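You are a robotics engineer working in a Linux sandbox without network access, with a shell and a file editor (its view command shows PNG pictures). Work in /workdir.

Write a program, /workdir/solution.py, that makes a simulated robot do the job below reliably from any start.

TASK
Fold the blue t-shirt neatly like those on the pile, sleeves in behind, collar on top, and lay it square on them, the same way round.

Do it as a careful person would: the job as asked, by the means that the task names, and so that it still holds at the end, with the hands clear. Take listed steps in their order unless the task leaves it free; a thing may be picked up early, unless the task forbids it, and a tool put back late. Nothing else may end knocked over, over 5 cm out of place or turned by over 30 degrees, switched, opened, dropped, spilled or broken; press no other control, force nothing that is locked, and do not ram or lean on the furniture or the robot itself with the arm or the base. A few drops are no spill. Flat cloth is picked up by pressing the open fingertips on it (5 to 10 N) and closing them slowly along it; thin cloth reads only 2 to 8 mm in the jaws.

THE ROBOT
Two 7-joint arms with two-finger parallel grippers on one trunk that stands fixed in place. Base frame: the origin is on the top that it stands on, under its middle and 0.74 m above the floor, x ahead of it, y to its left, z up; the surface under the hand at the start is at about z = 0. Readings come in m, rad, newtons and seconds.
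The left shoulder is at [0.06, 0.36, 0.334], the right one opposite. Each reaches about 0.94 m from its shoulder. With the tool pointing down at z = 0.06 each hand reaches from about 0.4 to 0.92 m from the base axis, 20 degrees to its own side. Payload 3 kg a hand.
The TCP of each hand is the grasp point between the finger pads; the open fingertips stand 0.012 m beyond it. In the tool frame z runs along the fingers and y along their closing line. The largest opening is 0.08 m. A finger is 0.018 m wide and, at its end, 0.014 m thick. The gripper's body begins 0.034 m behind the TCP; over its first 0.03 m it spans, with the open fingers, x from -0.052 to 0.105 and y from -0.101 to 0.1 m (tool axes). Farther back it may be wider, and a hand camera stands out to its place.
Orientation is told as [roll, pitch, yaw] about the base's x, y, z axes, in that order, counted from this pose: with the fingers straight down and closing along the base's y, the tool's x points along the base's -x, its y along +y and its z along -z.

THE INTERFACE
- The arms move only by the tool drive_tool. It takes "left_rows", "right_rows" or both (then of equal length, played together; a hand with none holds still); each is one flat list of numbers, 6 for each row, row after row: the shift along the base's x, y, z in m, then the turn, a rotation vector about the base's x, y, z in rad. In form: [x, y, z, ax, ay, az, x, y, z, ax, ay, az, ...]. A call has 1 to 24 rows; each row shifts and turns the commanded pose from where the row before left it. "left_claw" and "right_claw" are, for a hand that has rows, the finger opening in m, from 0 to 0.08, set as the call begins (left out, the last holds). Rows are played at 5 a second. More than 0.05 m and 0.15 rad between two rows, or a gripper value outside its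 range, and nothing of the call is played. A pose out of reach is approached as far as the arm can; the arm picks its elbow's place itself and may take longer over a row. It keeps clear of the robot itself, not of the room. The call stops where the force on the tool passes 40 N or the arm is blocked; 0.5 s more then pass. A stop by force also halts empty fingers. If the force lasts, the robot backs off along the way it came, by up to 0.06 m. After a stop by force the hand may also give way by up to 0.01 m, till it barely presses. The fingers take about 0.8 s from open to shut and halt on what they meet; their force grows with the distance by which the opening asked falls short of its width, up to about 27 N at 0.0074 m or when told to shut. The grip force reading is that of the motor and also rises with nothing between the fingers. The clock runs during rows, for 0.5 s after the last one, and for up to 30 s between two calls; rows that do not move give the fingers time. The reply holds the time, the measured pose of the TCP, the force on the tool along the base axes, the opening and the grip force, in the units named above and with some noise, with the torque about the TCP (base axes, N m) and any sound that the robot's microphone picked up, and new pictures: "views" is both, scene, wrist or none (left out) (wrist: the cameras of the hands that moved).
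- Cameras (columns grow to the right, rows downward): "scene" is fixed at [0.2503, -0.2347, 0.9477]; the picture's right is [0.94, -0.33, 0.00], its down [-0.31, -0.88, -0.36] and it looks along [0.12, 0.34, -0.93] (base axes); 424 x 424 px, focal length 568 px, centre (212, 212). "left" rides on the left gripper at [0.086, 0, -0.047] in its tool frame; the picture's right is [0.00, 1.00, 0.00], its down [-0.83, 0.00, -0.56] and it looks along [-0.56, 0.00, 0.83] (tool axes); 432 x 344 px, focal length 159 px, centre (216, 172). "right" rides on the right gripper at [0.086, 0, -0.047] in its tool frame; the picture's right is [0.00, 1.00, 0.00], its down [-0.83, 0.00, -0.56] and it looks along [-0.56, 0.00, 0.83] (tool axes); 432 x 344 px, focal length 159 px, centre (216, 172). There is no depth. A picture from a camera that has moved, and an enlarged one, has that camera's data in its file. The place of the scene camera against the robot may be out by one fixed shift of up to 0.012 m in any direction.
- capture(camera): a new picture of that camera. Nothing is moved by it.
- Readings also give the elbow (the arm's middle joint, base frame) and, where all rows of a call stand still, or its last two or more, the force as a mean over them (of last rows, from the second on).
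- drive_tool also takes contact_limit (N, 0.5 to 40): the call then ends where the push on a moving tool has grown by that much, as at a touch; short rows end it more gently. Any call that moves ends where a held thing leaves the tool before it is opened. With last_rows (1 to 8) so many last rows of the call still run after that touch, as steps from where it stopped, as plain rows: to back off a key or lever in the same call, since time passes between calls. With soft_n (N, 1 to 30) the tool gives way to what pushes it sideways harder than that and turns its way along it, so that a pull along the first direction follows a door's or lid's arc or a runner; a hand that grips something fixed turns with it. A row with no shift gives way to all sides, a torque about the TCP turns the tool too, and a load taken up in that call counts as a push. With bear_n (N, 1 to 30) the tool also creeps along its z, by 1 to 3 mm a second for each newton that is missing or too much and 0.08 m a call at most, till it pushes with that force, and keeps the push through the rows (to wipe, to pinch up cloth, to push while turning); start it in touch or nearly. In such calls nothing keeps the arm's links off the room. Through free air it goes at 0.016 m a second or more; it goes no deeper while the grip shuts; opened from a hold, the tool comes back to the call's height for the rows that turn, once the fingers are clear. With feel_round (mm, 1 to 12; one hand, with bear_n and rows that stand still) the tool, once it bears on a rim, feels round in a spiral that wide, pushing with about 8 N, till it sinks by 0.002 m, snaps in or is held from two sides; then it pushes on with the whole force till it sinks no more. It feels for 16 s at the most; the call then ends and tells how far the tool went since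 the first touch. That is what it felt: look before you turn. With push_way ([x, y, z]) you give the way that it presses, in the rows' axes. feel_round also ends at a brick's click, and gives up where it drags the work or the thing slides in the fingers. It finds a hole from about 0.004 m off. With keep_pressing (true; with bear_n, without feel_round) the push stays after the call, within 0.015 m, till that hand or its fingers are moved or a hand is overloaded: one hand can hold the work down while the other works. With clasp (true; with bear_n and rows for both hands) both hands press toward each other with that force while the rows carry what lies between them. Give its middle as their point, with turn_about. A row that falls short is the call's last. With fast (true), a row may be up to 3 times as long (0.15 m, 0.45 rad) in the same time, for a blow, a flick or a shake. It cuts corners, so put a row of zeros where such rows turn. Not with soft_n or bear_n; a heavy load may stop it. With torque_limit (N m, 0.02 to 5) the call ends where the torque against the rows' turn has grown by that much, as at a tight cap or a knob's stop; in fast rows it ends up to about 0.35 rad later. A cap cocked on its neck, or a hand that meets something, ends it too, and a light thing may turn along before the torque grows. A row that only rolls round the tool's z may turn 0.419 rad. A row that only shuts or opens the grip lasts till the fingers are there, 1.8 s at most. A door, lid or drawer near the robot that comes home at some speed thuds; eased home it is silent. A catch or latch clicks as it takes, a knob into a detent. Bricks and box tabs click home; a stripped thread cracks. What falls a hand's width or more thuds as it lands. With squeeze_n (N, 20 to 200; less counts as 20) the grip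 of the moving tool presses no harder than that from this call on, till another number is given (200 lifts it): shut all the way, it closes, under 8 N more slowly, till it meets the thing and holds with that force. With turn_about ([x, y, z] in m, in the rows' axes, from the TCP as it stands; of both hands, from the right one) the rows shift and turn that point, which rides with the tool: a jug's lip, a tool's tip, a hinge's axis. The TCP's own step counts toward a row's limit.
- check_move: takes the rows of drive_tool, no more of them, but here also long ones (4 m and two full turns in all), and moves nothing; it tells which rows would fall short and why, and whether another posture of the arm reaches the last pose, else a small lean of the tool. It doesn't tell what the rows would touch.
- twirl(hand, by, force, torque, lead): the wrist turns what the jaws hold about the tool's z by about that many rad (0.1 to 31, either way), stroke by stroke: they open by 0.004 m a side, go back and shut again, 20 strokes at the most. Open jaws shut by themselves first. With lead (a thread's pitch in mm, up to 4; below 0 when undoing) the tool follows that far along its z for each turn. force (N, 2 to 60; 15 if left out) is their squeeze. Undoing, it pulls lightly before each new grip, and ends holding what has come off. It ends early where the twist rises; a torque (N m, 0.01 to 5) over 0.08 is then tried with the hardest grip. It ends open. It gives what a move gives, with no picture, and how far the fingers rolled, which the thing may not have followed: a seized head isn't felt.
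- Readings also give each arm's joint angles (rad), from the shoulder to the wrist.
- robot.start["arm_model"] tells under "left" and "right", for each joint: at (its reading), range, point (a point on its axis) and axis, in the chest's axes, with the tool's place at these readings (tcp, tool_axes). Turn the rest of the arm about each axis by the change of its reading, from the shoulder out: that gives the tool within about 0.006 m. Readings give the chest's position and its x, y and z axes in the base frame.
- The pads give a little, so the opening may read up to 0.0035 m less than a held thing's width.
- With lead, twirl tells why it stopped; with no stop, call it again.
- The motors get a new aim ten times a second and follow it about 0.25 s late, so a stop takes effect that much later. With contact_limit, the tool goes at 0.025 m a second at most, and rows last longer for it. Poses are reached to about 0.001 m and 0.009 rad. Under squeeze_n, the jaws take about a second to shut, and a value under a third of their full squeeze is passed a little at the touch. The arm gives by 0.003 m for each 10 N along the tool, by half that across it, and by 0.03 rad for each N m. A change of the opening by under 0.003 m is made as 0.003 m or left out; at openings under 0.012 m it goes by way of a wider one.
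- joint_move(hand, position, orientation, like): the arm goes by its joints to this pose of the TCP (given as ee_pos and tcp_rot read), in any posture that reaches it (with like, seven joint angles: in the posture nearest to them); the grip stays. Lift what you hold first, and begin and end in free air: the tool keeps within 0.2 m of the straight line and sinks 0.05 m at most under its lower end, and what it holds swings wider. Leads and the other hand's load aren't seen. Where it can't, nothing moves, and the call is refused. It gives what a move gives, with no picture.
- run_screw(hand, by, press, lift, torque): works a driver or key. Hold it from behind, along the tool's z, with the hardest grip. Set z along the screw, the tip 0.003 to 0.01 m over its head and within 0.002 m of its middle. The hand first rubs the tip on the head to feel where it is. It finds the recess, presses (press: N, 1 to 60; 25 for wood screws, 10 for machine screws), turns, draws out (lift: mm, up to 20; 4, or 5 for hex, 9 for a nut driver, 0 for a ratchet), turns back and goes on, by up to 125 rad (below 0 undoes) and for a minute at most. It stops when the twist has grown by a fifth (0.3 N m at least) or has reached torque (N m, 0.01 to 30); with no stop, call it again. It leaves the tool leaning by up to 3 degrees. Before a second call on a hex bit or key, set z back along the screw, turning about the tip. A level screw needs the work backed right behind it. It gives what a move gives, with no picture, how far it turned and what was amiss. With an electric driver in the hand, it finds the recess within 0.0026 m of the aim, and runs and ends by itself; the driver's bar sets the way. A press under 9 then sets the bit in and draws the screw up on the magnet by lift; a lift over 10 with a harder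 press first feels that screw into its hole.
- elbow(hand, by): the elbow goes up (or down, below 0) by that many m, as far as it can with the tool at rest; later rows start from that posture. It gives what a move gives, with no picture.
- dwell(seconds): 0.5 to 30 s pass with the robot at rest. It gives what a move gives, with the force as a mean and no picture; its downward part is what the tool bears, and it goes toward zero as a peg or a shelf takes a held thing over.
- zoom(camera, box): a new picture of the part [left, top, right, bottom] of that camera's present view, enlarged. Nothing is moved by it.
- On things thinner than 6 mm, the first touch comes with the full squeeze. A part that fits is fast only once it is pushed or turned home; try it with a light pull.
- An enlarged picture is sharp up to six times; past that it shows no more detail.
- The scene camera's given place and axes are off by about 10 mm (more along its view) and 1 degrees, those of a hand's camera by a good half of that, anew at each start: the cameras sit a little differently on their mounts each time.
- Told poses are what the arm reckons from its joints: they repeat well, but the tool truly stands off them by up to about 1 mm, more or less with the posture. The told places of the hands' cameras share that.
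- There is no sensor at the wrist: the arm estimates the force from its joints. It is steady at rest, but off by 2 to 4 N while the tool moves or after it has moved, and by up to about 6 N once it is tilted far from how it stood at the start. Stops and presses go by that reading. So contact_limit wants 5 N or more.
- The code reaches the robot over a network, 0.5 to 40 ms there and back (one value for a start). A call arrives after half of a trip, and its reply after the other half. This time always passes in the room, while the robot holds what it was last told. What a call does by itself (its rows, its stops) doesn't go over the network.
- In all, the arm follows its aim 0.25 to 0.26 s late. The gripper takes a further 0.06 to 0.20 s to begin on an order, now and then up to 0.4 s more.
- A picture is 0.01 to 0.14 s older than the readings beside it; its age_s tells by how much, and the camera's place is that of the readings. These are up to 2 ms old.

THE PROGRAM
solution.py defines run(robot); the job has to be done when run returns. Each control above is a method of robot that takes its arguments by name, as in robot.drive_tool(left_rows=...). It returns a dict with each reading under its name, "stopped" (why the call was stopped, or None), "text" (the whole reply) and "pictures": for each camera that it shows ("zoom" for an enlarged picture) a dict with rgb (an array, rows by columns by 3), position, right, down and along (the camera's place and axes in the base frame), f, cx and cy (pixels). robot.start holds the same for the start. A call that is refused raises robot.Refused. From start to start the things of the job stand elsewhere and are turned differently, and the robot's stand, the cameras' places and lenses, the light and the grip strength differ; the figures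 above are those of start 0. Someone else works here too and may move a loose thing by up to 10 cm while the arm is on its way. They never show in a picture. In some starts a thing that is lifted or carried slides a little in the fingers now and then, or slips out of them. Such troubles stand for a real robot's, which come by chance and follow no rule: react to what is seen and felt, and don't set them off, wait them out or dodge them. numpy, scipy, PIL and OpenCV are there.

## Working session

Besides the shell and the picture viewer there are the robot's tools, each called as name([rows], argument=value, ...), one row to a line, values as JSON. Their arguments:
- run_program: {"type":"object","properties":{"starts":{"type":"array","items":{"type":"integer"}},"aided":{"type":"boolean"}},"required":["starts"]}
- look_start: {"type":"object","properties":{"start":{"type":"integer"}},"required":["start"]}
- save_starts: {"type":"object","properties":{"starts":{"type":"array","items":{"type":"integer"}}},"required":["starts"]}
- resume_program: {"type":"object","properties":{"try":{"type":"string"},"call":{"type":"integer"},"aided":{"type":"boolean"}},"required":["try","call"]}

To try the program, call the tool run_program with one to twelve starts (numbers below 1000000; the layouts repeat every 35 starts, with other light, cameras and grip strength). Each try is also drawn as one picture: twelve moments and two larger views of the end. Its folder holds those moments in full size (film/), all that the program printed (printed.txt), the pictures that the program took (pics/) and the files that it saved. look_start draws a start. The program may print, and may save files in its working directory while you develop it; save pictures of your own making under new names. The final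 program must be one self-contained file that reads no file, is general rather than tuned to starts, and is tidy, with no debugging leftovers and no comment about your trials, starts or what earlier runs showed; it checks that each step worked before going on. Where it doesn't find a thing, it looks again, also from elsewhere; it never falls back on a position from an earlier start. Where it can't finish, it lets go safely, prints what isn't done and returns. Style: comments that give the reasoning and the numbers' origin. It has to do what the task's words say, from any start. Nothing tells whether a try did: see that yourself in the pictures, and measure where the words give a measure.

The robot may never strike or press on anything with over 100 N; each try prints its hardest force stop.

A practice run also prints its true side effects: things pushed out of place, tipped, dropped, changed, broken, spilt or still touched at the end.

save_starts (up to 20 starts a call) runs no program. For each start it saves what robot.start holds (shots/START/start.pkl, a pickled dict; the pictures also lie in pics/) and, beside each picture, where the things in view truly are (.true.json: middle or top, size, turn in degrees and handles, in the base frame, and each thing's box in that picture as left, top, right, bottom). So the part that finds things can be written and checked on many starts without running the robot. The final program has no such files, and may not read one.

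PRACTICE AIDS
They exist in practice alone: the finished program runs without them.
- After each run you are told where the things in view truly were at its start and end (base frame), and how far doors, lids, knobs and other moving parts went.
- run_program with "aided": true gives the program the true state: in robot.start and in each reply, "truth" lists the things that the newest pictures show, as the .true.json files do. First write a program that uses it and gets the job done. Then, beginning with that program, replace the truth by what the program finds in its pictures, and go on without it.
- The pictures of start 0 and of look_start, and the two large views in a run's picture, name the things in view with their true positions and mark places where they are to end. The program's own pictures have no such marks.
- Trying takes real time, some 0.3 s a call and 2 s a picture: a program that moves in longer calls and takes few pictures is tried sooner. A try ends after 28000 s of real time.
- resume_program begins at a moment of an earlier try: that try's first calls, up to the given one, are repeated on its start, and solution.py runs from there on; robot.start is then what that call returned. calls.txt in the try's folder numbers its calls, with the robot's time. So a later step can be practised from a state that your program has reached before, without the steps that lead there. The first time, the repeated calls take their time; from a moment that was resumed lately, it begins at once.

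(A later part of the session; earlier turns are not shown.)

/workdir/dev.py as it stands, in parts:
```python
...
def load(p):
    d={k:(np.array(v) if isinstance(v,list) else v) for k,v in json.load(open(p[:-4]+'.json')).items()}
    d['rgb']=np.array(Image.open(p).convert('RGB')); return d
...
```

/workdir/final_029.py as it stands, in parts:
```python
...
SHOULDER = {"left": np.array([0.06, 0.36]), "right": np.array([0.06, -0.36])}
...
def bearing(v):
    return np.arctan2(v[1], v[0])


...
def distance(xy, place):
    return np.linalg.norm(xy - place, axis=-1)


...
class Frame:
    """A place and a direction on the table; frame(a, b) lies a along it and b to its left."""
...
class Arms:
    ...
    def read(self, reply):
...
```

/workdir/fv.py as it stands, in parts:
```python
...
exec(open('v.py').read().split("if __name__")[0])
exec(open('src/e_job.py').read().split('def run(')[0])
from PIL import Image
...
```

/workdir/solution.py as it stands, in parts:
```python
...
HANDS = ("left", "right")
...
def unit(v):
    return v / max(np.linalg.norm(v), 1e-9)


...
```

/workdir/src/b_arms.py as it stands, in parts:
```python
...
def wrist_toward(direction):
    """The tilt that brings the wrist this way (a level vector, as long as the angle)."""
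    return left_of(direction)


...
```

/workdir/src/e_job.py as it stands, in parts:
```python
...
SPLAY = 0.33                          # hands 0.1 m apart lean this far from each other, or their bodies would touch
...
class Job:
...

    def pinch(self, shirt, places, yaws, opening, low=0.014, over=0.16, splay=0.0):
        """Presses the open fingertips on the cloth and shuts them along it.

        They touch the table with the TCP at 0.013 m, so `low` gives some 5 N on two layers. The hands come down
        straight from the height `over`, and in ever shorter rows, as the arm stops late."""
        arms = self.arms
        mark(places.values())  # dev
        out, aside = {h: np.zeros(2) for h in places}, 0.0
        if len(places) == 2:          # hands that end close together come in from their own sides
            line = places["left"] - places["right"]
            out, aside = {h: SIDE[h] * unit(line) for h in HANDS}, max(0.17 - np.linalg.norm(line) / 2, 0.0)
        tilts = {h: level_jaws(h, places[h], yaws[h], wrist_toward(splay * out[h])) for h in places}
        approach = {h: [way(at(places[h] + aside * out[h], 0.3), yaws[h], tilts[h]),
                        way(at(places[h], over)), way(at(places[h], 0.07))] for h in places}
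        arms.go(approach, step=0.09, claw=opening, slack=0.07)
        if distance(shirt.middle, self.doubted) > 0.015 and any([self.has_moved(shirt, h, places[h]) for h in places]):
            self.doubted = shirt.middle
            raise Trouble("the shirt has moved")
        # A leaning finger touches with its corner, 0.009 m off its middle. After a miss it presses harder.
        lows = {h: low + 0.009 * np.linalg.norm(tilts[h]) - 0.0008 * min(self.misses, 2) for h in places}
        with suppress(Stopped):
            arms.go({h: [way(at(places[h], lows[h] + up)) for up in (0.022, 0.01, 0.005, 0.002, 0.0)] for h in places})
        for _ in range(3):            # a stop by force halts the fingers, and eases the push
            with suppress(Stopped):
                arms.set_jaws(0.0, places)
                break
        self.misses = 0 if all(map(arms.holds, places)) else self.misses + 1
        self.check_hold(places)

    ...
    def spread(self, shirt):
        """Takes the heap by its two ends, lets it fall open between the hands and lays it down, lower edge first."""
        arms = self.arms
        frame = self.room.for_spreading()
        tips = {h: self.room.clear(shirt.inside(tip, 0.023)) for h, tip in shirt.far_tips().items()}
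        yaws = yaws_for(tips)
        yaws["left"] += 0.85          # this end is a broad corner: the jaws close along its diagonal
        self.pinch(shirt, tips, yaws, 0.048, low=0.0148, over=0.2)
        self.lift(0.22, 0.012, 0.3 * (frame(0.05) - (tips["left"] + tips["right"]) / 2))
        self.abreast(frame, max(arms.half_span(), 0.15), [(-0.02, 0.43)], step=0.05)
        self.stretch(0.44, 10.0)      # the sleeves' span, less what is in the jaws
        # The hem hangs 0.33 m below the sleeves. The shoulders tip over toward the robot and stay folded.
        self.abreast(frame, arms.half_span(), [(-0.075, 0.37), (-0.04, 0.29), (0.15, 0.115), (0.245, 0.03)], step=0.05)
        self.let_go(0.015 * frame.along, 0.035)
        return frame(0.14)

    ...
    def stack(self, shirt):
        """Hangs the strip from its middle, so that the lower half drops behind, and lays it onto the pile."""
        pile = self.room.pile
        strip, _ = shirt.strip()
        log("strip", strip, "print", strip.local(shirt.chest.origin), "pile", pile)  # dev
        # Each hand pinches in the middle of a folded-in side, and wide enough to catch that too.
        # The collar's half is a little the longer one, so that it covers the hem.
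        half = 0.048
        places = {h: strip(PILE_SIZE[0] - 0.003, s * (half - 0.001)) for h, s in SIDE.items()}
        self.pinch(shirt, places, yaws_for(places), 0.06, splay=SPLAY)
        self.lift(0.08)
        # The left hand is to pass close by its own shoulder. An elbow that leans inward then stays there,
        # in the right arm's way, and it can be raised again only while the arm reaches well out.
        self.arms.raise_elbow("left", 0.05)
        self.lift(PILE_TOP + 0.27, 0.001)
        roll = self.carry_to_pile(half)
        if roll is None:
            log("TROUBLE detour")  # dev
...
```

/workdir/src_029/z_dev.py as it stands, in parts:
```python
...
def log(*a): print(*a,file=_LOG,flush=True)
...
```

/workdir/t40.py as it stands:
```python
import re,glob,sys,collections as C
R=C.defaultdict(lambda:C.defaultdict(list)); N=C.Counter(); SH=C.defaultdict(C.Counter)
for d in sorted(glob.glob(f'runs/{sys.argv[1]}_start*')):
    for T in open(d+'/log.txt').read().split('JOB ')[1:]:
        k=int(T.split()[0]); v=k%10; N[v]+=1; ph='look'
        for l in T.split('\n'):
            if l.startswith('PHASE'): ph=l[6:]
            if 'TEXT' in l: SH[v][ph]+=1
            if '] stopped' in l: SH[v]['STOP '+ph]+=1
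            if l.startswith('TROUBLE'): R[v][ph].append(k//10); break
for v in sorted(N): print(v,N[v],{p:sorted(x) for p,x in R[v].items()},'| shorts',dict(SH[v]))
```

run_program(starts=[354,389,424,459,494,529,564,599,634,669,704,739], aided=true)

```text
start 354: the program ran to its end; ended at 1189 s after 632 calls; force stops 0; side effects: tee on the floor; picture: runs/033_start354/film.png
truly, at the start (base frame, m): blue t-shirt middle [0.381, 0.13, 0.035], its own corners (two of the hem, then the upper outer ends) [[0.455, 0.147, 0.002], [0.39, 0.127, 0.001], [0.307, 0.207, 0.001], [0.458, 0.064, 0.001]], the middle of its top edge [0.289, 0.13, 0.002], 21% lying open; folded blue t-shirt middle [0.438, 0.498, 0.037], turned 87.0 degrees; folded blue t-shirt middle [0.429, 0.51, 0.016], turned 84.0 degrees; t-shirt board middle [0.432, 0.502, 0.003], turned 85.0 degrees
truly, at the end (base frame, m): blue t-shirt middle [0.467, -0.704, -0.722], its own corners (two of the hem, then the upper outer ends) [[0.549, -0.755, -0.733], [0.547, -0.669, -0.738], [0.521, -0.559, -0.739], [0.306, -0.889, -0.738]], the middle of its top edge [0.416, -0.691, -0.732], 36% lying open; folded blue t-shirt middle [0.438, 0.498, 0.037], turned 87.0 degrees; folded blue t-shirt middle [0.429, 0.51, 0.016], turned 84.0 degrees; t-shirt board middle [0.432, 0.502, 0.003], turned 85.0 degrees

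start 389: the program ran to its end; ended at 1245 s after 624 calls; force stops 0; side effects: tee on the floor; picture: runs/033_start389/film.png
truly, at the start (base frame, m): blue t-shirt middle [0.381, 0.13, 0.035], its own corners (two of the hem, then the upper outer ends) [[0.455, 0.147, 0.002], [0.39, 0.127, 0.001], [0.307, 0.207, 0.001], [0.458, 0.064, 0.001]], the middle of its top edge [0.289, 0.13, 0.002], 21% lying open; folded blue t-shirt middle [0.438, 0.498, 0.037], turned 87.0 degrees; folded blue t-shirt middle [0.429, 0.51, 0.016], turned 84.0 degrees; t-shirt board middle [0.432, 0.502, 0.003], turned 85.0 degrees
truly, at the end (base frame, m): blue t-shirt middle [0.519, -0.802, -0.723], its own corners (two of the hem, then the upper outer ends) [[0.527, -0.845, -0.738], [0.73, -0.688, -0.737], [0.577, -0.708, -0.739], [0.327, -0.948, -0.739]], the middle of its top edge [0.476, -0.782, -0.732], 43% lying open; folded blue t-shirt middle [0.438, 0.498, 0.037], turned 87.0 degrees; folded blue t-shirt middle [0.429, 0.51, 0.016], turned 84.0 degrees; t-shirt board middle [0.432, 0.502, 0.003], turned 85.0 degrees

start 424: the program ran to its end; ended at 1220 s after 656 calls; force stops 0; side effects: tee on the floor; picture: runs/033_start424/film.png
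truly, at the start (base frame, m): blue t-shirt middle [0.381, 0.13, 0.035], its own corners (two of the hem, then the upper outer ends) [[0.455, 0.147, 0.002], [0.39, 0.127, 0.001], [0.307, 0.207, 0.001], [0.458, 0.065, 0.001]], the middle of its top edge [0.289, 0.13, 0.002], 21% lying open; folded blue t-shirt middle [0.438, 0.498, 0.037], turned 87.0 degrees; folded blue t-shirt middle [0.428, 0.51, 0.016], turned 84.0 degrees; t-shirt board middle [0.432, 0.502, 0.003], turned 85.0 degrees
truly, at the end (base frame, m): blue t-shirt middle [0.486, -0.619, -0.725], its own corners (two of the hem, then the upper outer ends) [[0.508, -0.732, -0.734], [0.504, -0.61, -0.737], [0.554, -0.441, -0.739], [0.334, -0.779, -0.738]], the middle of its top edge [0.414, -0.608, -0.731], 39% lying open; folded blue t-shirt middle [0.438, 0.498, 0.037], turned 87.0 degrees; folded blue t-shirt middle [0.428, 0.51, 0.016], turned 84.0 degrees; t-shirt board middle [0.432, 0.502, 0.003], turned 85.0 degrees

start 459: the program ran to its end; ended at 1158 s after 636 calls; force stops 0; side effects: tee on the floor; picture: runs/033_start459/film.png
truly, at the start (base frame, m): blue t-shirt middle [0.381, 0.13, 0.035], its own corners (two of the hem, then the upper outer ends) [[0.455, 0.147, 0.002], [0.39, 0.127, 0.001], [0.307, 0.207, 0.001], [0.458, 0.065, 0.001]], the middle of its top edge [0.289, 0.13, 0.002], 21% lying open; folded blue t-shirt middle [0.438, 0.498, 0.037], turned 87.0 degrees; folded blue t-shirt middle [0.428, 0.51, 0.016], turned 84.0 degrees; t-shirt board middle [0.432, 0.502, 0.003], turned 85.0 degrees
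truly, at the end (base frame, m): blue t-shirt middle [0.447, -0.672, -0.722], its own corners (two of the hem, then the upper outer ends) [[0.554, -0.773, -0.732], [0.592, -0.636, -0.738], [0.557, -0.547, -0.739], [0.255, -0.821, -0.739]], the middle of its top edge [0.444, -0.686, -0.737], 39% lying open; folded blue t-shirt middle [0.438, 0.498, 0.037], turned 87.0 degrees; t-shirt board middle [0.432, 0.502, 0.003], turned 85.0 degrees; folded blue t-shirt middle [0.428, 0.51, 0.016], turned 84.0 degrees

start 494: the program ran to its end; ended at 1181 s after 651 calls; force stops 0; side effects: tee on the floor; picture: runs/033_start494/film.png
truly, at the start (base frame, m): blue t-shirt middle [0.381, 0.13, 0.035], its own corners (two of the hem, then the upper outer ends) [[0.455, 0.147, 0.002], [0.39, 0.127, 0.001], [0.307, 0.207, 0.001], [0.458, 0.065, 0.001]], the middle of its top edge [0.289, 0.13, 0.002], 21% lying open; folded blue t-shirt middle [0.438, 0.498, 0.037], turned 87.0 degrees; folded blue t-shirt middle [0.428, 0.51, 0.016], turned 84.0 degrees; t-shirt board middle [0.432, 0.502, 0.003], turned 85.0 degrees
truly, at the end (base frame, m): blue t-shirt middle [0.478, -0.699, -0.725], its own corners (two of the hem, then the upper outer ends) [[0.569, -0.703, -0.711], [0.606, -0.604, -0.738], [0.492, -0.526, -0.739], [0.375, -0.923, -0.738]], the middle of its top edge [0.441, -0.71, -0.738], 43% lying open; folded blue t-shirt middle [0.438, 0.498, 0.037], turned 87.0 degrees; t-shirt board middle [0.432, 0.502, 0.003], turned 85.0 degrees; folded blue t-shirt middle [0.428, 0.51, 0.016], turned 84.0 degrees

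start 529: the program ran to its end; ended at 1150 s after 628 calls; force stops 0; side effects: tee on the floor; picture: runs/033_start529/film.png
truly, at the start (base frame, m): blue t-shirt middle [0.381, 0.13, 0.035], its own corners (two of the hem, then the upper outer ends) [[0.455, 0.147, 0.002], [0.39, 0.127, 0.001], [0.307, 0.207, 0.001], [0.458, 0.064, 0.001]], the middle of its top edge [0.289, 0.13, 0.002], 21% lying open; folded blue t-shirt middle [0.438, 0.498, 0.037], turned 87.0 degrees; t-shirt board middle [0.432, 0.502, 0.003], turned 85.0 degrees
truly, at the end (base frame, m): blue t-shirt middle [0.429, -0.791, -0.723], its own corners (two of the hem, then the upper outer ends) [[0.436, -0.912, -0.736], [0.612, -0.792, -0.738], [0.537, -0.683, -0.739], [0.202, -0.863, -0.739]], the middle of its top edge [0.443, -0.793, -0.738], 37% lying open; folded blue t-shirt middle [0.438, 0.498, 0.037], turned 87.0 degrees; folded blue t-shirt middle [0.429, 0.51, 0.016], turned 84.0 degrees; t-shirt board middle [0.432, 0.502, 0.003], turned 85.0 degrees

start 564: the program ran to its end; ended at 1238 s after 609 calls; force stops 0; side effects: tee on the floor; picture: runs/033_start564/film.png
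truly, at the start (base frame, m): blue t-shirt middle [0.381, 0.13, 0.035], its own corners (two of the hem, then the upper outer ends) [[0.455, 0.147, 0.002], [0.39, 0.127, 0.001], [0.307, 0.207, 0.001], [0.458, 0.065, 0.001]], the middle of its top edge [0.289, 0.13, 0.002], 21% lying open; folded blue t-shirt middle [0.438, 0.498, 0.037], turned 87.0 degrees; t-shirt board middle [0.432, 0.502, 0.003], turned 85.0 degrees
truly, at the end (base frame, m): blue t-shirt middle [0.485, -0.665, -0.723], its own corners (two of the hem, then the upper outer ends) [[0.55, -0.738, -0.735], [0.537, -0.64, -0.738], [0.553, -0.51, -0.739], [0.339, -0.856, -0.739]], the middle of its top edge [0.419, -0.664, -0.738], 37% lying open; folded blue t-shirt middle [0.438, 0.498, 0.037], turned 87.0 degrees

start 599: the program ran to its end; ended at 1210 s after 655 calls; force stops 0; side effects: tee on the floor; picture: runs/033_start599/film.png
truly, at the start (base frame, m): blue t-shirt middle [0.381, 0.13, 0.035], its own corners (two of the hem, then the upper outer ends) [[0.455, 0.147, 0.002], [0.39, 0.127, 0.001], [0.307, 0.207, 0.001], [0.458, 0.064, 0.001]], the middle of its top edge [0.289, 0.13, 0.002], 21% lying open; folded blue t-shirt middle [0.438, 0.498, 0.037], turned 87.0 degrees; folded blue t-shirt middle [0.429, 0.51, 0.016], turned 84.0 degrees; t-shirt board middle [0.432, 0.502, 0.003], turned 85.0 degrees
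truly, at the end (base frame, m): blue t-shirt middle [0.518, -0.703, -0.725], its own corners (two of the hem, then the upper outer ends) [[0.592, -0.722, -0.737], [0.526, -0.623, -0.736], [0.525, -0.541, -0.739], [0.458, -0.933, -0.739]], the middle of its top edge [0.447, -0.716, -0.728], 39% lying open; folded blue t-shirt middle [0.438, 0.498, 0.037], turned 87.0 degrees; folded blue t-shirt middle [0.429, 0.51, 0.016], turned 84.0 degrees; t-shirt board middle [0.432, 0.502, 0.003], turned 85.0 degrees

start 634: the program ran to its end; ended at 1159 s after 634 calls; force stops 0; side effects: tee on the floor; picture: runs/033_start634/film.png
truly, at the start (base frame, m): blue t-shirt middle [0.381, 0.13, 0.035], its own corners (two of the hem, then the upper outer ends) [[0.455, 0.147, 0.002], [0.39, 0.127, 0.001], [0.307, 0.207, 0.001], [0.458, 0.064, 0.001]], the middle of its top edge [0.289, 0.13, 0.002], 21% lying open; folded blue t-shirt middle [0.438, 0.498, 0.037], turned 87.0 degrees; folded blue t-shirt middle [0.429, 0.51, 0.016], turned 84.0 degrees; t-shirt board middle [0.432, 0.502, 0.003], turned 85.0 degrees
truly, at the end (base frame, m): blue t-shirt middle [0.426, -0.77, -0.723], its own corners (two of the hem, then the upper outer ends) [[0.474, -0.891, -0.724], [0.575, -0.818, -0.738], [0.584, -0.723, -0.739], [0.197, -0.835, -0.739]], the middle of its top edge [0.415, -0.758, -0.729], 39% lying open; folded blue t-shirt middle [0.438, 0.498, 0.037], turned 87.0 degrees; folded blue t-shirt middle [0.429, 0.51, 0.016], turned 84.0 degrees; t-shirt board middle [0.432, 0.502, 0.003], turned 85.0 degrees

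start 669: the program ran to its end; ended at 1171 s after 586 calls; force stops 0; side effects: tee on the floor; picture: runs/033_start669/film.png
truly, at the start (base frame, m): blue t-shirt middle [0.381, 0.13, 0.035], its own corners (two of the hem, then the upper outer ends) [[0.455, 0.147, 0.002], [0.39, 0.127, 0.001], [0.307, 0.207, 0.001], [0.458, 0.064, 0.001]], the middle of its top edge [0.289, 0.13, 0.002], 21% lying open; folded blue t-shirt middle [0.438, 0.498, 0.037], turned 87.0 degrees; folded blue t-shirt middle [0.429, 0.51, 0.016], turned 84.0 degrees; t-shirt board middle [0.432, 0.502, 0.003], turned 85.0 degrees
truly, at the end (base frame, m): blue t-shirt middle [0.424, -0.756, -0.721], its own corners (two of the hem, then the upper outer ends) [[0.403, -0.824, -0.738], [0.627, -0.739, -0.738], [0.551, -0.72, -0.738], [0.19, -0.827, -0.739]], the middle of its top edge [0.417, -0.738, -0.737], 35% lying open; folded blue t-shirt middle [0.438, 0.498, 0.037], turned 87.0 degrees; folded blue t-shirt middle [0.429, 0.51, 0.016], turned 84.0 degrees; t-shirt board middle [0.432, 0.502, 0.003], turned 85.0 degrees

start 704: the program ran to its end; ended at 1217 s after 629 calls; force stops 0; side effects: tee on the floor; picture: runs/033_start704/film.png
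truly, at the start (base frame, m): blue t-shirt middle [0.381, 0.13, 0.035], its own corners (two of the hem, then the upper outer ends) [[0.455, 0.147, 0.002], [0.39, 0.127, 0.001], [0.307, 0.207, 0.001], [0.458, 0.065, 0.001]], the middle of its top edge [0.289, 0.13, 0.002], 21% lying open; folded blue t-shirt middle [0.438, 0.498, 0.037], turned 87.0 degrees; folded blue t-shirt middle [0.428, 0.51, 0.016], turned 84.0 degrees; t-shirt board middle [0.432, 0.502, 0.003], turned 85.0 degrees
truly, at the end (base frame, m): blue t-shirt middle [0.48, -0.762, -0.721], its own corners (two of the hem, then the upper outer ends) [[0.565, -0.802, -0.738], [0.567, -0.73, -0.738], [0.502, -0.591, -0.739], [0.371, -0.974, -0.739]], the middle of its top edge [0.443, -0.758, -0.729], 34% lying open; folded blue t-shirt middle [0.438, 0.498, 0.037], turned 87.0 degrees; folded blue t-shirt middle [0.428, 0.51, 0.016], turned 84.0 degrees; t-shirt board middle [0.432, 0.502, 0.003], turned 85.0 degrees

start 739: the program ran to its end; ended at 1241 s after 637 calls; force stops 1, the hardest at 40 N; side effects: tee on the floor; picture: runs/033_start739/film.png
truly, at the start (base frame, m): blue t-shirt middle [0.381, 0.13, 0.035], its own corners (two of the hem, then the upper outer ends) [[0.455, 0.147, 0.002], [0.39, 0.127, 0.001], [0.307, 0.207, 0.001], [0.458, 0.064, 0.001]], the middle of its top edge [0.289, 0.13, 0.002], 21% lying open; folded blue t-shirt middle [0.438, 0.498, 0.037], turned 87.0 degrees; folded blue t-shirt middle [0.429, 0.51, 0.016], turned 84.0 degrees; t-shirt board middle [0.432, 0.502, 0.003], turned 85.0 degrees
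truly, at the end (base frame, m): blue t-shirt middle [0.47, -0.833, -0.724], its own corners (two of the hem, then the upper outer ends) [[0.559, -0.869, -0.719], [0.553, -0.846, -0.738], [0.529, -0.657, -0.739], [0.311, -1.015, -0.737]], the middle of its top edge [0.424, -0.814, -0.727], 39% lying open; folded blue t-shirt middle [0.438, 0.498, 0.037], turned 87.0 degrees; folded blue t-shirt middle [0.429, 0.51, 0.016], turned 84.0 degrees; t-shirt board middle [0.432, 0.502, 0.003], turned 85.0 degrees
```

```bash
cd /workdir && cp final_029.py solution.py && python3 t40.py 033; grep -h "TROUBLE" runs/033_start*/log.txt | cut -c1-90 | sed 's/[0-9]\.[0-9]*/N/g' | sort | uniq -c
```

```text
0 72 {'approach': [1000, 1002, 1027, 1040, 1066], 'down': [1016, 1021], 'look': [1053], 'carry': [1071]} | shorts {'approach': 28, 'down': 16, 'STOP approach': 1, 'look': 3, 'lift': 2, 'carry': 4, 'STOP down': 1}
1 72 {'carry': [1007], 'down': [1021], 'lift': [1071]} | shorts {'STOP down': 1, 'carry': 4, 'down': 6, 'lift': 6}
2 72 {'lift': [1000, 1003, 1006, 1010, 1014, 1017, 1019, 1026, 1028, 1031, 1036, 1041, 1052, 1059, 1061, 1063, 1064, 1068, 1070], 'carry': [1007, 1023, 1038, 1039], 'down': [1021], 'look': [1071]} | shorts {'lift': 171, 'STOP lift': 4, 'carry': 12, 'STOP down': 1, 'down': 5, 'STOP look': 1, 'look': 3}
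3 72 {'look': [1019], 'down': [1021]} | shorts {'STOP down': 2, 'carry': 1, 'look': 3, 'down': 5}
4 72 {'lift': [1000, 1001, 1003, 1006, 1011, 1014, 1017, 1020, 1028, 1031, 1032, 1038, 1041, 1044, 1046, 1052, 1063, 1068, 1070, 1071], 'down': [1021]} | shorts {'lift': 216, 'STOP down': 2, 'down': 6, 'carry': 3, 'STOP lift': 1}
5 72 {'lift': [1000, 1002, 1003, 1007, 1014, 1017, 1019, 1020, 1026, 1028, 1036, 1041, 1042, 1043, 1046, 1052, 1059, 1063, 1064, 1066, 1068, 1070, 1071], 'carry': [1006, 1023, 1031, 1038, 1039, 1054], 'down': [1008, 1010, 1021, 1058]} | shorts {'lift': 225, 'down': 26, 'carry': 19, 'STOP lift': 1}
     86 TROUBLE spread a hand fell short by N m
      3 TROUBLE spread stopped in row 1 (left hand): the arm was blocked (arm near the other arm);
      1 TROUBLE spread stopped in row 10 (right hand): the arm was blocked; the commanded pose is 
      3 TROUBLE spread stopped in row 2 (left hand): the arm was blocked (arm near the robot's bod
```

```bash
cd /workdir && cat > t41.py <<'E'
import re,glob,sys,os,numpy as np,json
os.chdir('/tmp'); exec(open('/workdir/final_029.py').read()); os.chdir('/workdir')
rows={}
for d in sorted(glob.glob('runs/033_start*')):
    for T in open(d+'/log.txt').read().split('JOB ')[1:]:
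        k=int(T.split()[0]); v=k%10; ph='look'; tr=''; n=0
        m=re.search(r'heap \((.*?), (.*?)\) at (.*?) deg',T); H=Frame((float(m[1]),float(m[2])),np.radians(float(m[3])))
        tips=np.array([H(.072,-.07),H(-.088,.055)]); tips=tips[np.argsort(-tips[:,1])]
        for l in T.split('\n'):
            if l.startswith('PHASE'): ph=l[6:]
            if 'TEXT' in l or '] stopped' in l: n+=1
            if l.startswith('TROUBLE'): tr=ph; break
        r=rows.setdefault(k//10,dict(t=tips,v={})); r['v'][v]=f'{n}{tr[:4]}'
for k,r in sorted(rows.items(),key=lambda kr:distance(kr[1]['t'][0],SHOULDER['left'])):
    t=r['t']
    if any(r['v'][v]!='0' for v in (0,1,3)) or distance(t[0],SHOULDER['left'])<.26:
        print(k,t.round(2).tolist(),'rL %.3f'%distance(t[0],SHOULDER['left']),'rR %.3f'%distance(t[1],SHOULDER['right']),'brg %.0f'%np.degrees(bearing(t[0]-t[1])),[r['v'][v] for v in (0,1,3)])
print(np.percentile([distance(r['t'][0],SHOULDER['left']) for r in rows.values()],[0,25,50,75,100]))
L=json.load(open('layouts.json'))
print(sorted((round(float(distance(np.array(v['heap']),SHOULDER['left'])),3),k) for k,v in L.items())[:12])
E
python3 t41.py
```

```text
1009 [[0.22, 0.24], [0.36, 0.09]] rL 0.200 rR 0.545 brg 134 ['1', '1', '1']
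1049 [[0.24, 0.26], [0.37, 0.1]] rL 0.207 rR 0.557 brg 129 ['2', '0', '0']
1057 [[0.24, 0.24], [0.39, 0.11]] rL 0.211 rR 0.579 brg 140 ['0', '1', '0']
1008 [[0.18, 0.18], [0.35, 0.07]] rL 0.213 rR 0.519 brg 146 ['1', '0', '0']
1012 [[0.23, 0.22], [0.38, 0.08]] rL 0.216 rR 0.545 brg 137 ['0', '0', '0']
1010 [[0.17, 0.17], [0.33, 0.04]] rL 0.220 rR 0.486 brg 141 ['5', '3', '0']
1007 [[0.21, 0.2], [0.26, 0.0]] rL 0.220 rR 0.415 brg 103 ['2', '4carr', '1']
1033 [[0.26, 0.26], [0.43, 0.15]] rL 0.221 rR 0.632 brg 148 ['1', '0', '0']
1036 [[0.25, 0.24], [0.36, 0.07]] rL 0.226 rR 0.518 brg 121 ['2', '0', '1']
1004 [[0.24, 0.22], [0.41, 0.1]] rL 0.229 rR 0.576 brg 145 ['0', '0', '0']
1071 [[0.23, 0.21], [0.26, 0.01]] rL 0.231 rR 0.419 brg 99 ['4carr', '5lift', '1']
1016 [[0.21, 0.18], [0.33, 0.02]] rL 0.234 rR 0.466 brg 127 ['6down', '0', '0']
1025 [[0.27, 0.26], [0.42, 0.12]] rL 0.234 rR 0.595 brg 135 ['2', '0', '0']
1042 [[0.2, 0.17], [0.34, 0.02]] rL 0.238 rR 0.470 brg 132 ['1', '0', '0']
1002 [[0.21, 0.17], [0.34, 0.02]] rL 0.240 rR 0.469 brg 131 ['2appr', '0', '0']
1064 [[0.23, 0.19], [0.32, 0.0]] rL 0.241 rR 0.447 brg 116 ['0', '0', '0']
1040 [[0.23, 0.18], [0.39, 0.07]] rL 0.243 rR 0.542 brg 145 ['4appr', '0', '0']
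1018 [[0.21, 0.17], [0.36, 0.03]] rL 0.244 rR 0.494 brg 137 ['1', '0', '0']
1066 [[0.21, 0.17], [0.39, 0.08]] rL 0.244 rR 0.548 brg 154 ['5appr', '0', '0']
1063 [[0.23, 0.19], [0.29, -0.01]] rL 0.246 rR 0.421 brg 107 ['0', '0', '0']
1027 [[0.23, 0.18], [0.41, 0.09]] rL 0.246 rR 0.569 brg 154 ['4appr', '0', '0']
1058 [[0.16, 0.14], [0.33, 0.03]] rL 0.247 rR 0.474 brg 148 ['1', '0', '0']
1070 [[0.24, 0.19], [0.26, -0.01]] rL 0.247 rR 0.400 brg 95 ['0', '0', '0']
1017 [[0.3, 0.28], [0.41, 0.12]] rL 0.247 rR 0.590 brg 124 ['0', '0', '0']
1052 [[0.27, 0.22], [0.34, 0.03]] rL 0.249 rR 0.481 brg 110 ['0', '0', '0']
1050 [[0.2, 0.15], [0.36, 0.03]] rL 0.250 rR 0.490 brg 142 ['1', '0', '0']
1041 [[0.29, 0.25], [0.41, 0.09]] rL 0.253 rR 0.573 brg 128 ['0', '0', '0']
1038 [[0.22, 0.17], [0.22, -0.04]] rL 0.254 rR 0.360 brg 89 ['0', '0', '0']
1044 [[0.29, 0.24], [0.39, 0.06]] rL 0.257 rR 0.534 brg 119 ['0', '0', '0']
1011 [[0.26, 0.2], [0.39, 0.04]] rL 0.258 rR 0.519 brg 129 ['0', '0', '0']
1031 [[0.27, 0.21], [0.28, 0.01]] rL 0.260 rR 0.432 brg 93 ['0', '0', '0']
1020 [[0.26, 0.2], [0.38, 0.03]] rL 0.260 rR 0.508 brg 125 ['0', '0', '0']
1019 [[0.26, 0.19], [0.41, 0.05]] rL 0.261 rR 0.542 brg 139 ['0', '0', '3look']
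1000 [[0.2, 0.14], [0.37, 0.03]] rL 0.263 rR 0.500 brg 147 ['4appr', '0', '0']
1062 [[0.29, 0.15], [0.19, -0.02]] rL 0.314 rR 0.361 brg 59 ['0', '0', '1']
1053 [[0.21, 0.07], [0.3, -0.1]] rL 0.321 rR 0.353 brg 119 ['3look', '0', '0']
1021 [[0.13, 0.02], [0.31, -0.07]] rL 0.344 rR 0.379 brg 152 ['3down', '3down', '3down']
[0.20015144 0.24435617 0.26463231 0.29087444 0.3443349 ]
[(0.312, '8'), (0.315, '23'), (0.338, '31'), (0.34, '18'), (0.341, '17'), (0.342, '3'), (0.347, '11'), (0.361, '2'), (0.364, '27'), (0.371, '28'), (0.384, '12'), (0.395, '19')]
```

```bash
cd /workdir && python3 - <<'E'
import glob,re
for d in sorted(glob.glob('runs/033_start*')):
    for T in open(d+'/log.txt').read().split('JOB ')[1:]:
        k=int(T.split()[0])
        if k in (10071,10073):
            print('JOB',k)
            L=T.split('\n'); i=[n for n,l in enumerate(L) if l.startswith('PHASE approach')][0]
            for l in L[i:i+14]: print(re.sub(r' F\[.*?\] o[\d.]+','',l)[:215])
E
```

```text
JOB 10071
PHASE approach
[  230  89.2]  | l [0.214 0.202 0.07 ] y-28 | r [0.258 0.004 0.07 ] y103 # [ 0.8 -0.  -0.   2.9  0.   0.7  0.3] s0.00 # [ 0.6  0.3  0.3  2.6  1.5  0.6 -2.3] s-0.04
PHASE down
[  233  94.5] stopped in row 4 (left hand): the arm was blocked (arm near  | l [0.214 0.201 0.026] y-29 | r [0.258 0.003 0.027] y103 # [ 1.7  0.2 -0.5  3.   1.5  0.1 -0.7] s-0.09 # [ 0.3  0.5  0.7  2.7  0.5 -0.2 -1.
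[  235  95.8]  | l [0.214 0.201 0.026] y-29 | r [0.258 0.003 0.027] y103 # [ 1.7  0.2 -0.5  3.   1.5  0.1 -0.7] s-0.09 # [ 0.3  0.5  0.7  2.7  0.5 -0.2 -1.4] s-0.11
PHASE lift
[  237  98.4]  | l [0.211 0.187 0.221] y-29 | r [ 0.262 -0.035  0.22 ] y103 # [ 2.8  1.2 -2.   2.8  0.8  1.7 -0.5] s-0.29 # [-1.3  0.7  2.   2.9  0.2  0.4 -1.2] s-0.17
PHASE carry
[  239 100.0]  | l [0.121 0.135 0.429] y-70 | r [ 0.221 -0.147  0.43 ] y110 # [ 2.9  1.5 -2.4  2.4  0.6  2.3 -1.1] s-0.31 # [-1.5  0.9  2.7  2.5 -0.3  1.7 -0.6] s-0.17
[  242 102.0]  | l [0.112 0.16  0.429] y-70 | r [ 0.233 -0.181  0.429] y110 # [ 2.9  1.5 -2.4  2.4  0.4  2.3 -1.2] s-0.31 # [-1.5  1.   2.6  2.5 -0.3  1.8 -0.6] s-0.19
   TEXT ["left hand : row 2 (row 2: the arm would meet the robot's body; short by 0.009 m and 0.07 rad)"]
[  243 102.7]  | l [0.112 0.16  0.429] y-70 | r [ 0.233 -0.18   0.431] y110 # [ 2.9  1.5 -2.4  2.4  0.4  2.3 -1.2] s-0.31 # [-1.5  0.9  2.6  2.4 -0.2  1.9 -0.6] s-0.18
   TEXT ["left hand : row 1 (row 1: the arm would meet the robot's body; short by 0.008 m and 0.192 rad)"]
[  244 103.4]  | l [0.112 0.16  0.429] y-70 | r [ 0.233 -0.18   0.429] y110 # [ 2.9  1.5 -2.4  2.4  0.4  2.3 -1.2] s-0.31 # [-1.5  0.8  2.5  2.3 -0.2  2.  -0.7] s-0.17
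JOB 10073
PHASE approach
joint_move left
[  316 165.2]  | l [0.199 0.269 0.3  ] y-29 | r [ 0.4  -0.55  0.38] y17 # [-0.1 -0.8  0.6  2.8  0.2  1.8 -0.3] s-0.15 # [-0.5 -0.5 -0.   2.5 -0.   1.2 -0.8] s-0.00
[  317 166.0]  | l [0.199 0.27  0.3  ] y-29 | r [ 0.4  -0.55  0.38] y17 # [-0.1 -0.8  0.6  2.8  0.2  1.8 -0.3] s-0.15 # [-0.5 -0.5 -0.   2.5 -0.   1.2 -0.8] s-0.00
joint_move right
[  319 168.1]  | l [0.199 0.27  0.3  ] y-29 | r [ 0.273 -0.063  0.3  ] y103 # [-0.1 -0.8  0.6  2.8  0.2  1.8 -0.3] s-0.15 # [ 0.4 -0.7  0.5  2.8  0.6  1.  -1.4] s0.11
[  320 168.8]  | l [0.199 0.269 0.3  ] y-29 | r [ 0.273 -0.063  0.3  ] y103 # [-0.1 -0.8  0.6  2.8  0.2  1.8 -0.3] s-0.15 # [ 0.4 -0.7  0.5  2.8  0.6  1.  -1.4] s0.11
[  322 170.8]  | l [0.214 0.201 0.07 ] y-29 | r [0.259 0.004 0.07 ] y103 # [-0.5 -0.1  1.4  2.9  0.1  0.7  0.2] s-0.02 # [ 0.6  0.3  0.4  2.6  1.5  0.6 -2.3] s-0.05
PHASE down
[  327 175.9] stopped in row 4 (left hand): the arm was blocked (arm near  | l [0.214 0.202 0.025] y-28 | r [0.256 0.003 0.025] y103 # [-0.3 -1.3  2.   3.   1.8  1.3 -0.6] s-0.31 # [ 0.2  0.6  0.8  2.7  0.8 -0.1 -1.
[  328 177.0]  | l [0.214 0.202 0.025] y-28 | r [0.256 0.002 0.025] y103 # [-0.3 -1.3  2.   3.   1.8  1.3 -0.6] s-0.31 # [ 0.2  0.6  0.8  2.7  0.8 -0.1 -1.7] s-0.12
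PHASE lift
[  330 178.9]  | l [0.213 0.153 0.22 ] y-28 | r [ 0.259 -0.069  0.22 ] y103 # [-0.3 -1.4  1.2  2.8  0.9  1.8 -0.5] s-0.32 # [-1.7  0.6  2.4  2.9  0.3  0.6 -1.2] s-0.11
PHASE carry
```

```bash
cd /workdir && ls shots | tr '\n' ' '; ls shots/3 shots/3/* | head; ls runs/028_start2236; head -c 900 runs/028_start2236/calls.txt; cat runs/028_start2236/printed.txt
```

```text
0 1 10 11 12 13 14 15 16 17 18 19 2 20 21 22 23 24 25 26 27 28 29 3 30 31 32 33 34 35 36 37 38 39 4 5 6 7 8 9 shots/3/start.pkl

shots/3:
pics
start.pkl

shots/3/pics:
000_left.json
000_left.png
000_left.true.json
calls.txt
film
film.png
pics
printed.txt
solution.py
1 2.4 s joint_move
2 3.1 s drive_tool
3 5.9 s joint_move
4 6.6 s drive_tool
5 6.6 s capture
6 7.8 s joint_move
7 8.5 s drive_tool
8 8.5 s zoom
9 12.6 s joint_move
10 13.3 s drive_tool
11 13.3 s zoom
12 15.5 s joint_move
13 16.2 s drive_tool
14 16.2 s zoom
15 18.4 s joint_move
16 19.1 s drive_tool
17 19.1 s zoom
18 21.3 s joint_move
19 22.1 s drive_tool
20 22.1 s zoom
21 25.7 s joint_move
22 26.4 s drive_tool
23 26.4 s zoom
24 30.2 s drive_tool
25 30.9 s drive_tool
26 32.0 s drive_tool
27 32.9 s drive_tool
28 34.6 s drive_tool
29 39.8 s joint_move
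30 41.0 s drive_tool
31 43.1 s joint_move
32 44.3 s drive_tool
33 44.3 s zoom
34 46.6 s joint_move
35 47.3 s drive_tool
36 47.4 s zoom
37 51.3 s drive_tool
38 52.0 s drive_tool
39 52.7 s drive_tool
40 53.6 s drive_tool
41 55.1 s drive_tool
42 60.4 s joint_move
43 61.6 s drive_tool
44 64.4 s joint_move
45 65.6 s drive_tool
46 65.6 s zoom
47 68.7 spread: a hand fell short by 0.047 m; looking again
spread: a hand fell short by 0.044 m; looking again
The shirt lies folded on the pile.
```

```bash
cd /workdir && python3 - <<'E'
import glob,json,numpy as np
out=[]
for n in range(35):
    for f in glob.glob(f'shots/{n}/pics/*.true.json'):
        J=json.load(open(f)); things=J if isinstance(J,list) else J.get('things',J)
        t=[x for x in things if x.get('name')=='blue t-shirt']
        if t:
            if n==0: print(t[0])
            key=[k for k in t[0] if 'corner' in k][0]
            c=np.array(t[0][key])[2:,:2]; c=c[np.argsort(-c[:,1])]
            out.append((round(float(np.linalg.norm(c[0]-[.06,.36])),3),n,c.round(2).tolist(),int(np.degrees(np.arctan2(*(c[0]-c[1])[::-1]))))); break
for o in sorted(out)[:16]: print(o)
print(len(out))
E
```

```text
{'name': 'blue t-shirt', 'centre': [0.331, -0.024, 0.035], 'corners': [[0.367, -0.119, 0.003], [0.449, -0.07, 0.006], [0.315, 0.078, 0.005], [0.213, -0.036, 0.005]], 'top_z': 0.118, 'own_corners': [[0.404, -0.003, 0.002], [0.339, -0.027, 0.001], [0.253, 0.048, 0.001], [0.412, -0.085, 0.001]], 'lies_open': 0.21, 'neck': [0.239, -0.029, 0.002], 'box': [163, 236, 307, 340]}
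(0.196, 8, [[0.14, 0.18], [0.3, 0.17]], 174)
(0.228, 11, [[0.19, 0.17], [0.34, 0.14]], 167)
(0.249, 2, [[0.22, 0.17], [0.35, 0.09]], 148)
(0.256, 27, [[0.23, 0.17], [0.36, 0.08]], 145)
(0.262, 31, [[0.27, 0.2], [0.15, 0.1]], 42)
(0.268, 23, [[0.32, 0.28], [0.2, 0.18]], 38)
(0.273, 3, [[0.28, 0.2], [0.16, 0.11]], 38)
(0.309, 13, [[0.22, 0.1], [0.1, 0.0]], 37)
(0.312, 17, [[0.31, 0.17], [0.16, 0.14]], 9)
(0.313, 18, [[0.34, 0.22], [0.2, 0.17]], 19)
(0.319, 28, [[0.35, 0.22], [0.23, 0.13]], 36)
(0.336, 4, [[0.37, 0.23], [0.26, 0.12]], 45)
(0.362, 12, [[0.34, 0.13], [0.19, 0.12]], 4)
(0.371, 21, [[0.39, 0.19], [0.27, 0.1]], 36)
(0.373, 14, [[0.29, 0.07], [0.15, -0.01]], 28)
(0.38, 0, [[0.32, 0.08], [0.21, -0.04]], 48)
35
```

```bash
cd /workdir && python3 - <<'E'
import glob,json,numpy as np
out=[]
for n in range(35):
    for f in glob.glob(f'shots/{n}/pics/*.true.json'):
        J=json.load(open(f)); things=J if isinstance(J,list) else J.get('things',J)
        t=[x for x in things if x.get('name')=='blue t-shirt']
        if t:
            c=np.array(t[0]['own_corners'])[2:,:2]; c=c[np.argsort(-c[:,1])]
            out.append((round(float(np.linalg.norm(c[0]-[.06,.36])),3),n,c.round(2).tolist(),int(np.degrees(np.arctan2(*(c[0]-c[1])[::-1]))))); break
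for o in sorted(out)[:16]: print(o)
E
```

```text
(0.213, 23, [[0.25, 0.26], [0.38, 0.1]], 129)
(0.232, 31, [[0.2, 0.18], [0.35, 0.03]], 134)
(0.235, 3, [[0.22, 0.18], [0.35, 0.02]], 130)
(0.237, 8, [[0.24, 0.2], [0.22, -0.01]], 86)
(0.25, 17, [[0.24, 0.18], [0.28, -0.02]], 101)
(0.25, 18, [[0.27, 0.23], [0.35, 0.03]], 111)
(0.269, 28, [[0.28, 0.21], [0.41, 0.04]], 127)
(0.287, 11, [[0.28, 0.18], [0.25, -0.02]], 79)
(0.291, 4, [[0.31, 0.21], [0.46, 0.06]], 136)
(0.295, 13, [[0.16, 0.08], [0.29, -0.08]], 129)
(0.298, 12, [[0.28, 0.15], [0.3, -0.05]], 95)
(0.317, 19, [[0.32, 0.18], [0.35, -0.02]], 99)
(0.319, 9, [[0.32, 0.18], [0.4, -0.01]], 111)
(0.322, 21, [[0.32, 0.17], [0.45, 0.01]], 127)
(0.328, 2, [[0.31, 0.15], [0.21, -0.04]], 60)
(0.33, 5, [[0.32, 0.16], [0.37, -0.04]], 102)
```

```bash
cd /workdir && cp src_029/b_arms.py src/ && diff -rq src src_029; python3 - <<'E'
p='src/e_job.py'; s=open(p).read()
def sub(a,b):
    global s
    assert s.count(a)==1,(s.count(a),a); s=s.replace(a,b)
sub("low=0.014, over=0.16, splay=0.0):","low=0.014, over=0.16, splay=None):")
sub("""        straight from the height `over`, and in ever shorter rows, as the arm stops late.\"\"\"
        arms = self.arms
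""","""        straight from the height `over`, and in ever shorter rows, as the arm stops late. `splay` tells for
        either hand how far it leans away from the other one.\"\"\"
        arms, splay = self.arms, splay or {}
""")
sub("wrist_toward(splay * out[h])) for h in places}","wrist_toward(splay.get(h, 0.0) * out[h])) for h in places}")
sub("""        self.pinch(shirt, tips, yaws, 0.048, low=0.0148, over=0.2)
""","""        # Close to its shoulder the left hand must lean forward, so a right hand in front of it leans away.
        # Its fingers then touch with their outer corners, 0.005 m off the TCP.
        splay = {}
        if distance(tips["left"], SHOULDER["left"]) < 0.29 and tips["right"][0] > tips["left"][0] + 0.08:
            splay["right"] = 0.25
            tips["right"] = tips["right"] + 0.005 * unit(tips["left"] - tips["right"])
        self.pinch(shirt, tips, yaws, 0.048, low=0.0148, over=0.2, splay=splay)
""")
sub("0.06, splay=SPLAY)","0.06, splay=dict.fromkeys(HANDS, SPLAY))")
open(p,'w').write(s)
E
./final.sh; diff solution.py final_029.py; cp solution.py final_034.py; cat mock2.py | head -40
```

```text
Files src/h3.py and src_029/h3.py differ
Only in src: h4.py
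846c846
<     def pinch(self, shirt, places, yaws, opening, low=0.014, over=0.16, splay=None):
---
>     def pinch(self, shirt, places, yaws, opening, low=0.014, over=0.16, splay=0.0):
850,852c850,851
<         straight from the height `over`, and in ever shorter rows, as the arm stops late. `splay` tells for
<         either hand how far it leans away from the other one."""
<         arms, splay = self.arms, splay or {}
---
>         straight from the height `over`, and in ever shorter rows, as the arm stops late."""
>         arms = self.arms
857c856
<         tilts = {h: level_jaws(h, places[h], yaws[h], wrist_toward(splay.get(h, 0.0) * out[h])) for h in places}
---
>         tilts = {h: level_jaws(h, places[h], yaws[h], wrist_toward(splay * out[h])) for h in places}
965,971c964
<         # Close to its shoulder the left hand must lean forward, so a right hand in front of it leans away.
<         # Its fingers then touch with their outer corners, 0.005 m off the TCP.
<         splay = {}
<         if distance(tips["left"], SHOULDER["left"]) < 0.29 and tips["right"][0] > tips["left"][0] + 0.08:
<             splay["right"] = 0.25
<             tips["right"] = tips["right"] + 0.005 * unit(tips["left"] - tips["right"])
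<         self.pinch(shirt, tips, yaws, 0.048, low=0.0148, over=0.2, splay=splay)
---
>         self.pinch(shirt, tips, yaws, 0.048, low=0.0148, over=0.2)
1114c1107
<         self.pinch(shirt, places, yaws_for(places), 0.06, splay=dict.fromkeys(HANDS, SPLAY))
---
>         self.pinch(shirt, places, yaws_for(places), 0.06, splay=SPLAY)
exec(open('mock.py').read().split("if __name__")[0])
import glob,pickle,time
def jm(s,hand,position,orientation,like): s.r[hand+"_ee_pos"]=position; s.r[hand+"_tcp_rot"]=orientation; return dict(s.r)
Mock.joint_move=jm
for run_,s in(('013',135),('013',132)):
    os.chdir('/workdir'); m=Mock(30); ov=load(f'runs/{run_}_start{s}/pics/002_left.png'); K=pickle.load(open(f'runs/{run_}_start{s}/kept.pkl','rb'))
    os.makedirs('/tmp/mk',exist_ok=True); os.chdir('/tmp/mk')
    pics=[ov]*6+[ov if t=='ov' else K[t] for t in('heap','ov','s1','ov','flat','flat2','ov','strip','end','end','end')]
    lf=Job.look_from
    def look(j,*a,**k):
        lf(j,*a,**k); return pics.pop(0)
    Job.look_from=look; Job.has_moved=lambda *a:False; cal=Eye.calibrate; Eye.calibrate=lambda *a:0
    t=time.time(); run(m); print(time.time()-t,m.t,len(pics)); Job.look_from=lf
```

```bash
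cd /workdir && python3 mock2.py | grep -v "^\[" | tail; cmp solution.py final_034.py && echo ok
```

```text
The shirt lies folded on the pile.
4.275398015975952 87.20000000000007 2
Not done: it sticks out over the pile by 0.033 m; it lies off the pile's middle; it lies askew
4.0029284954071045 87.00000000000006 2
ok
```

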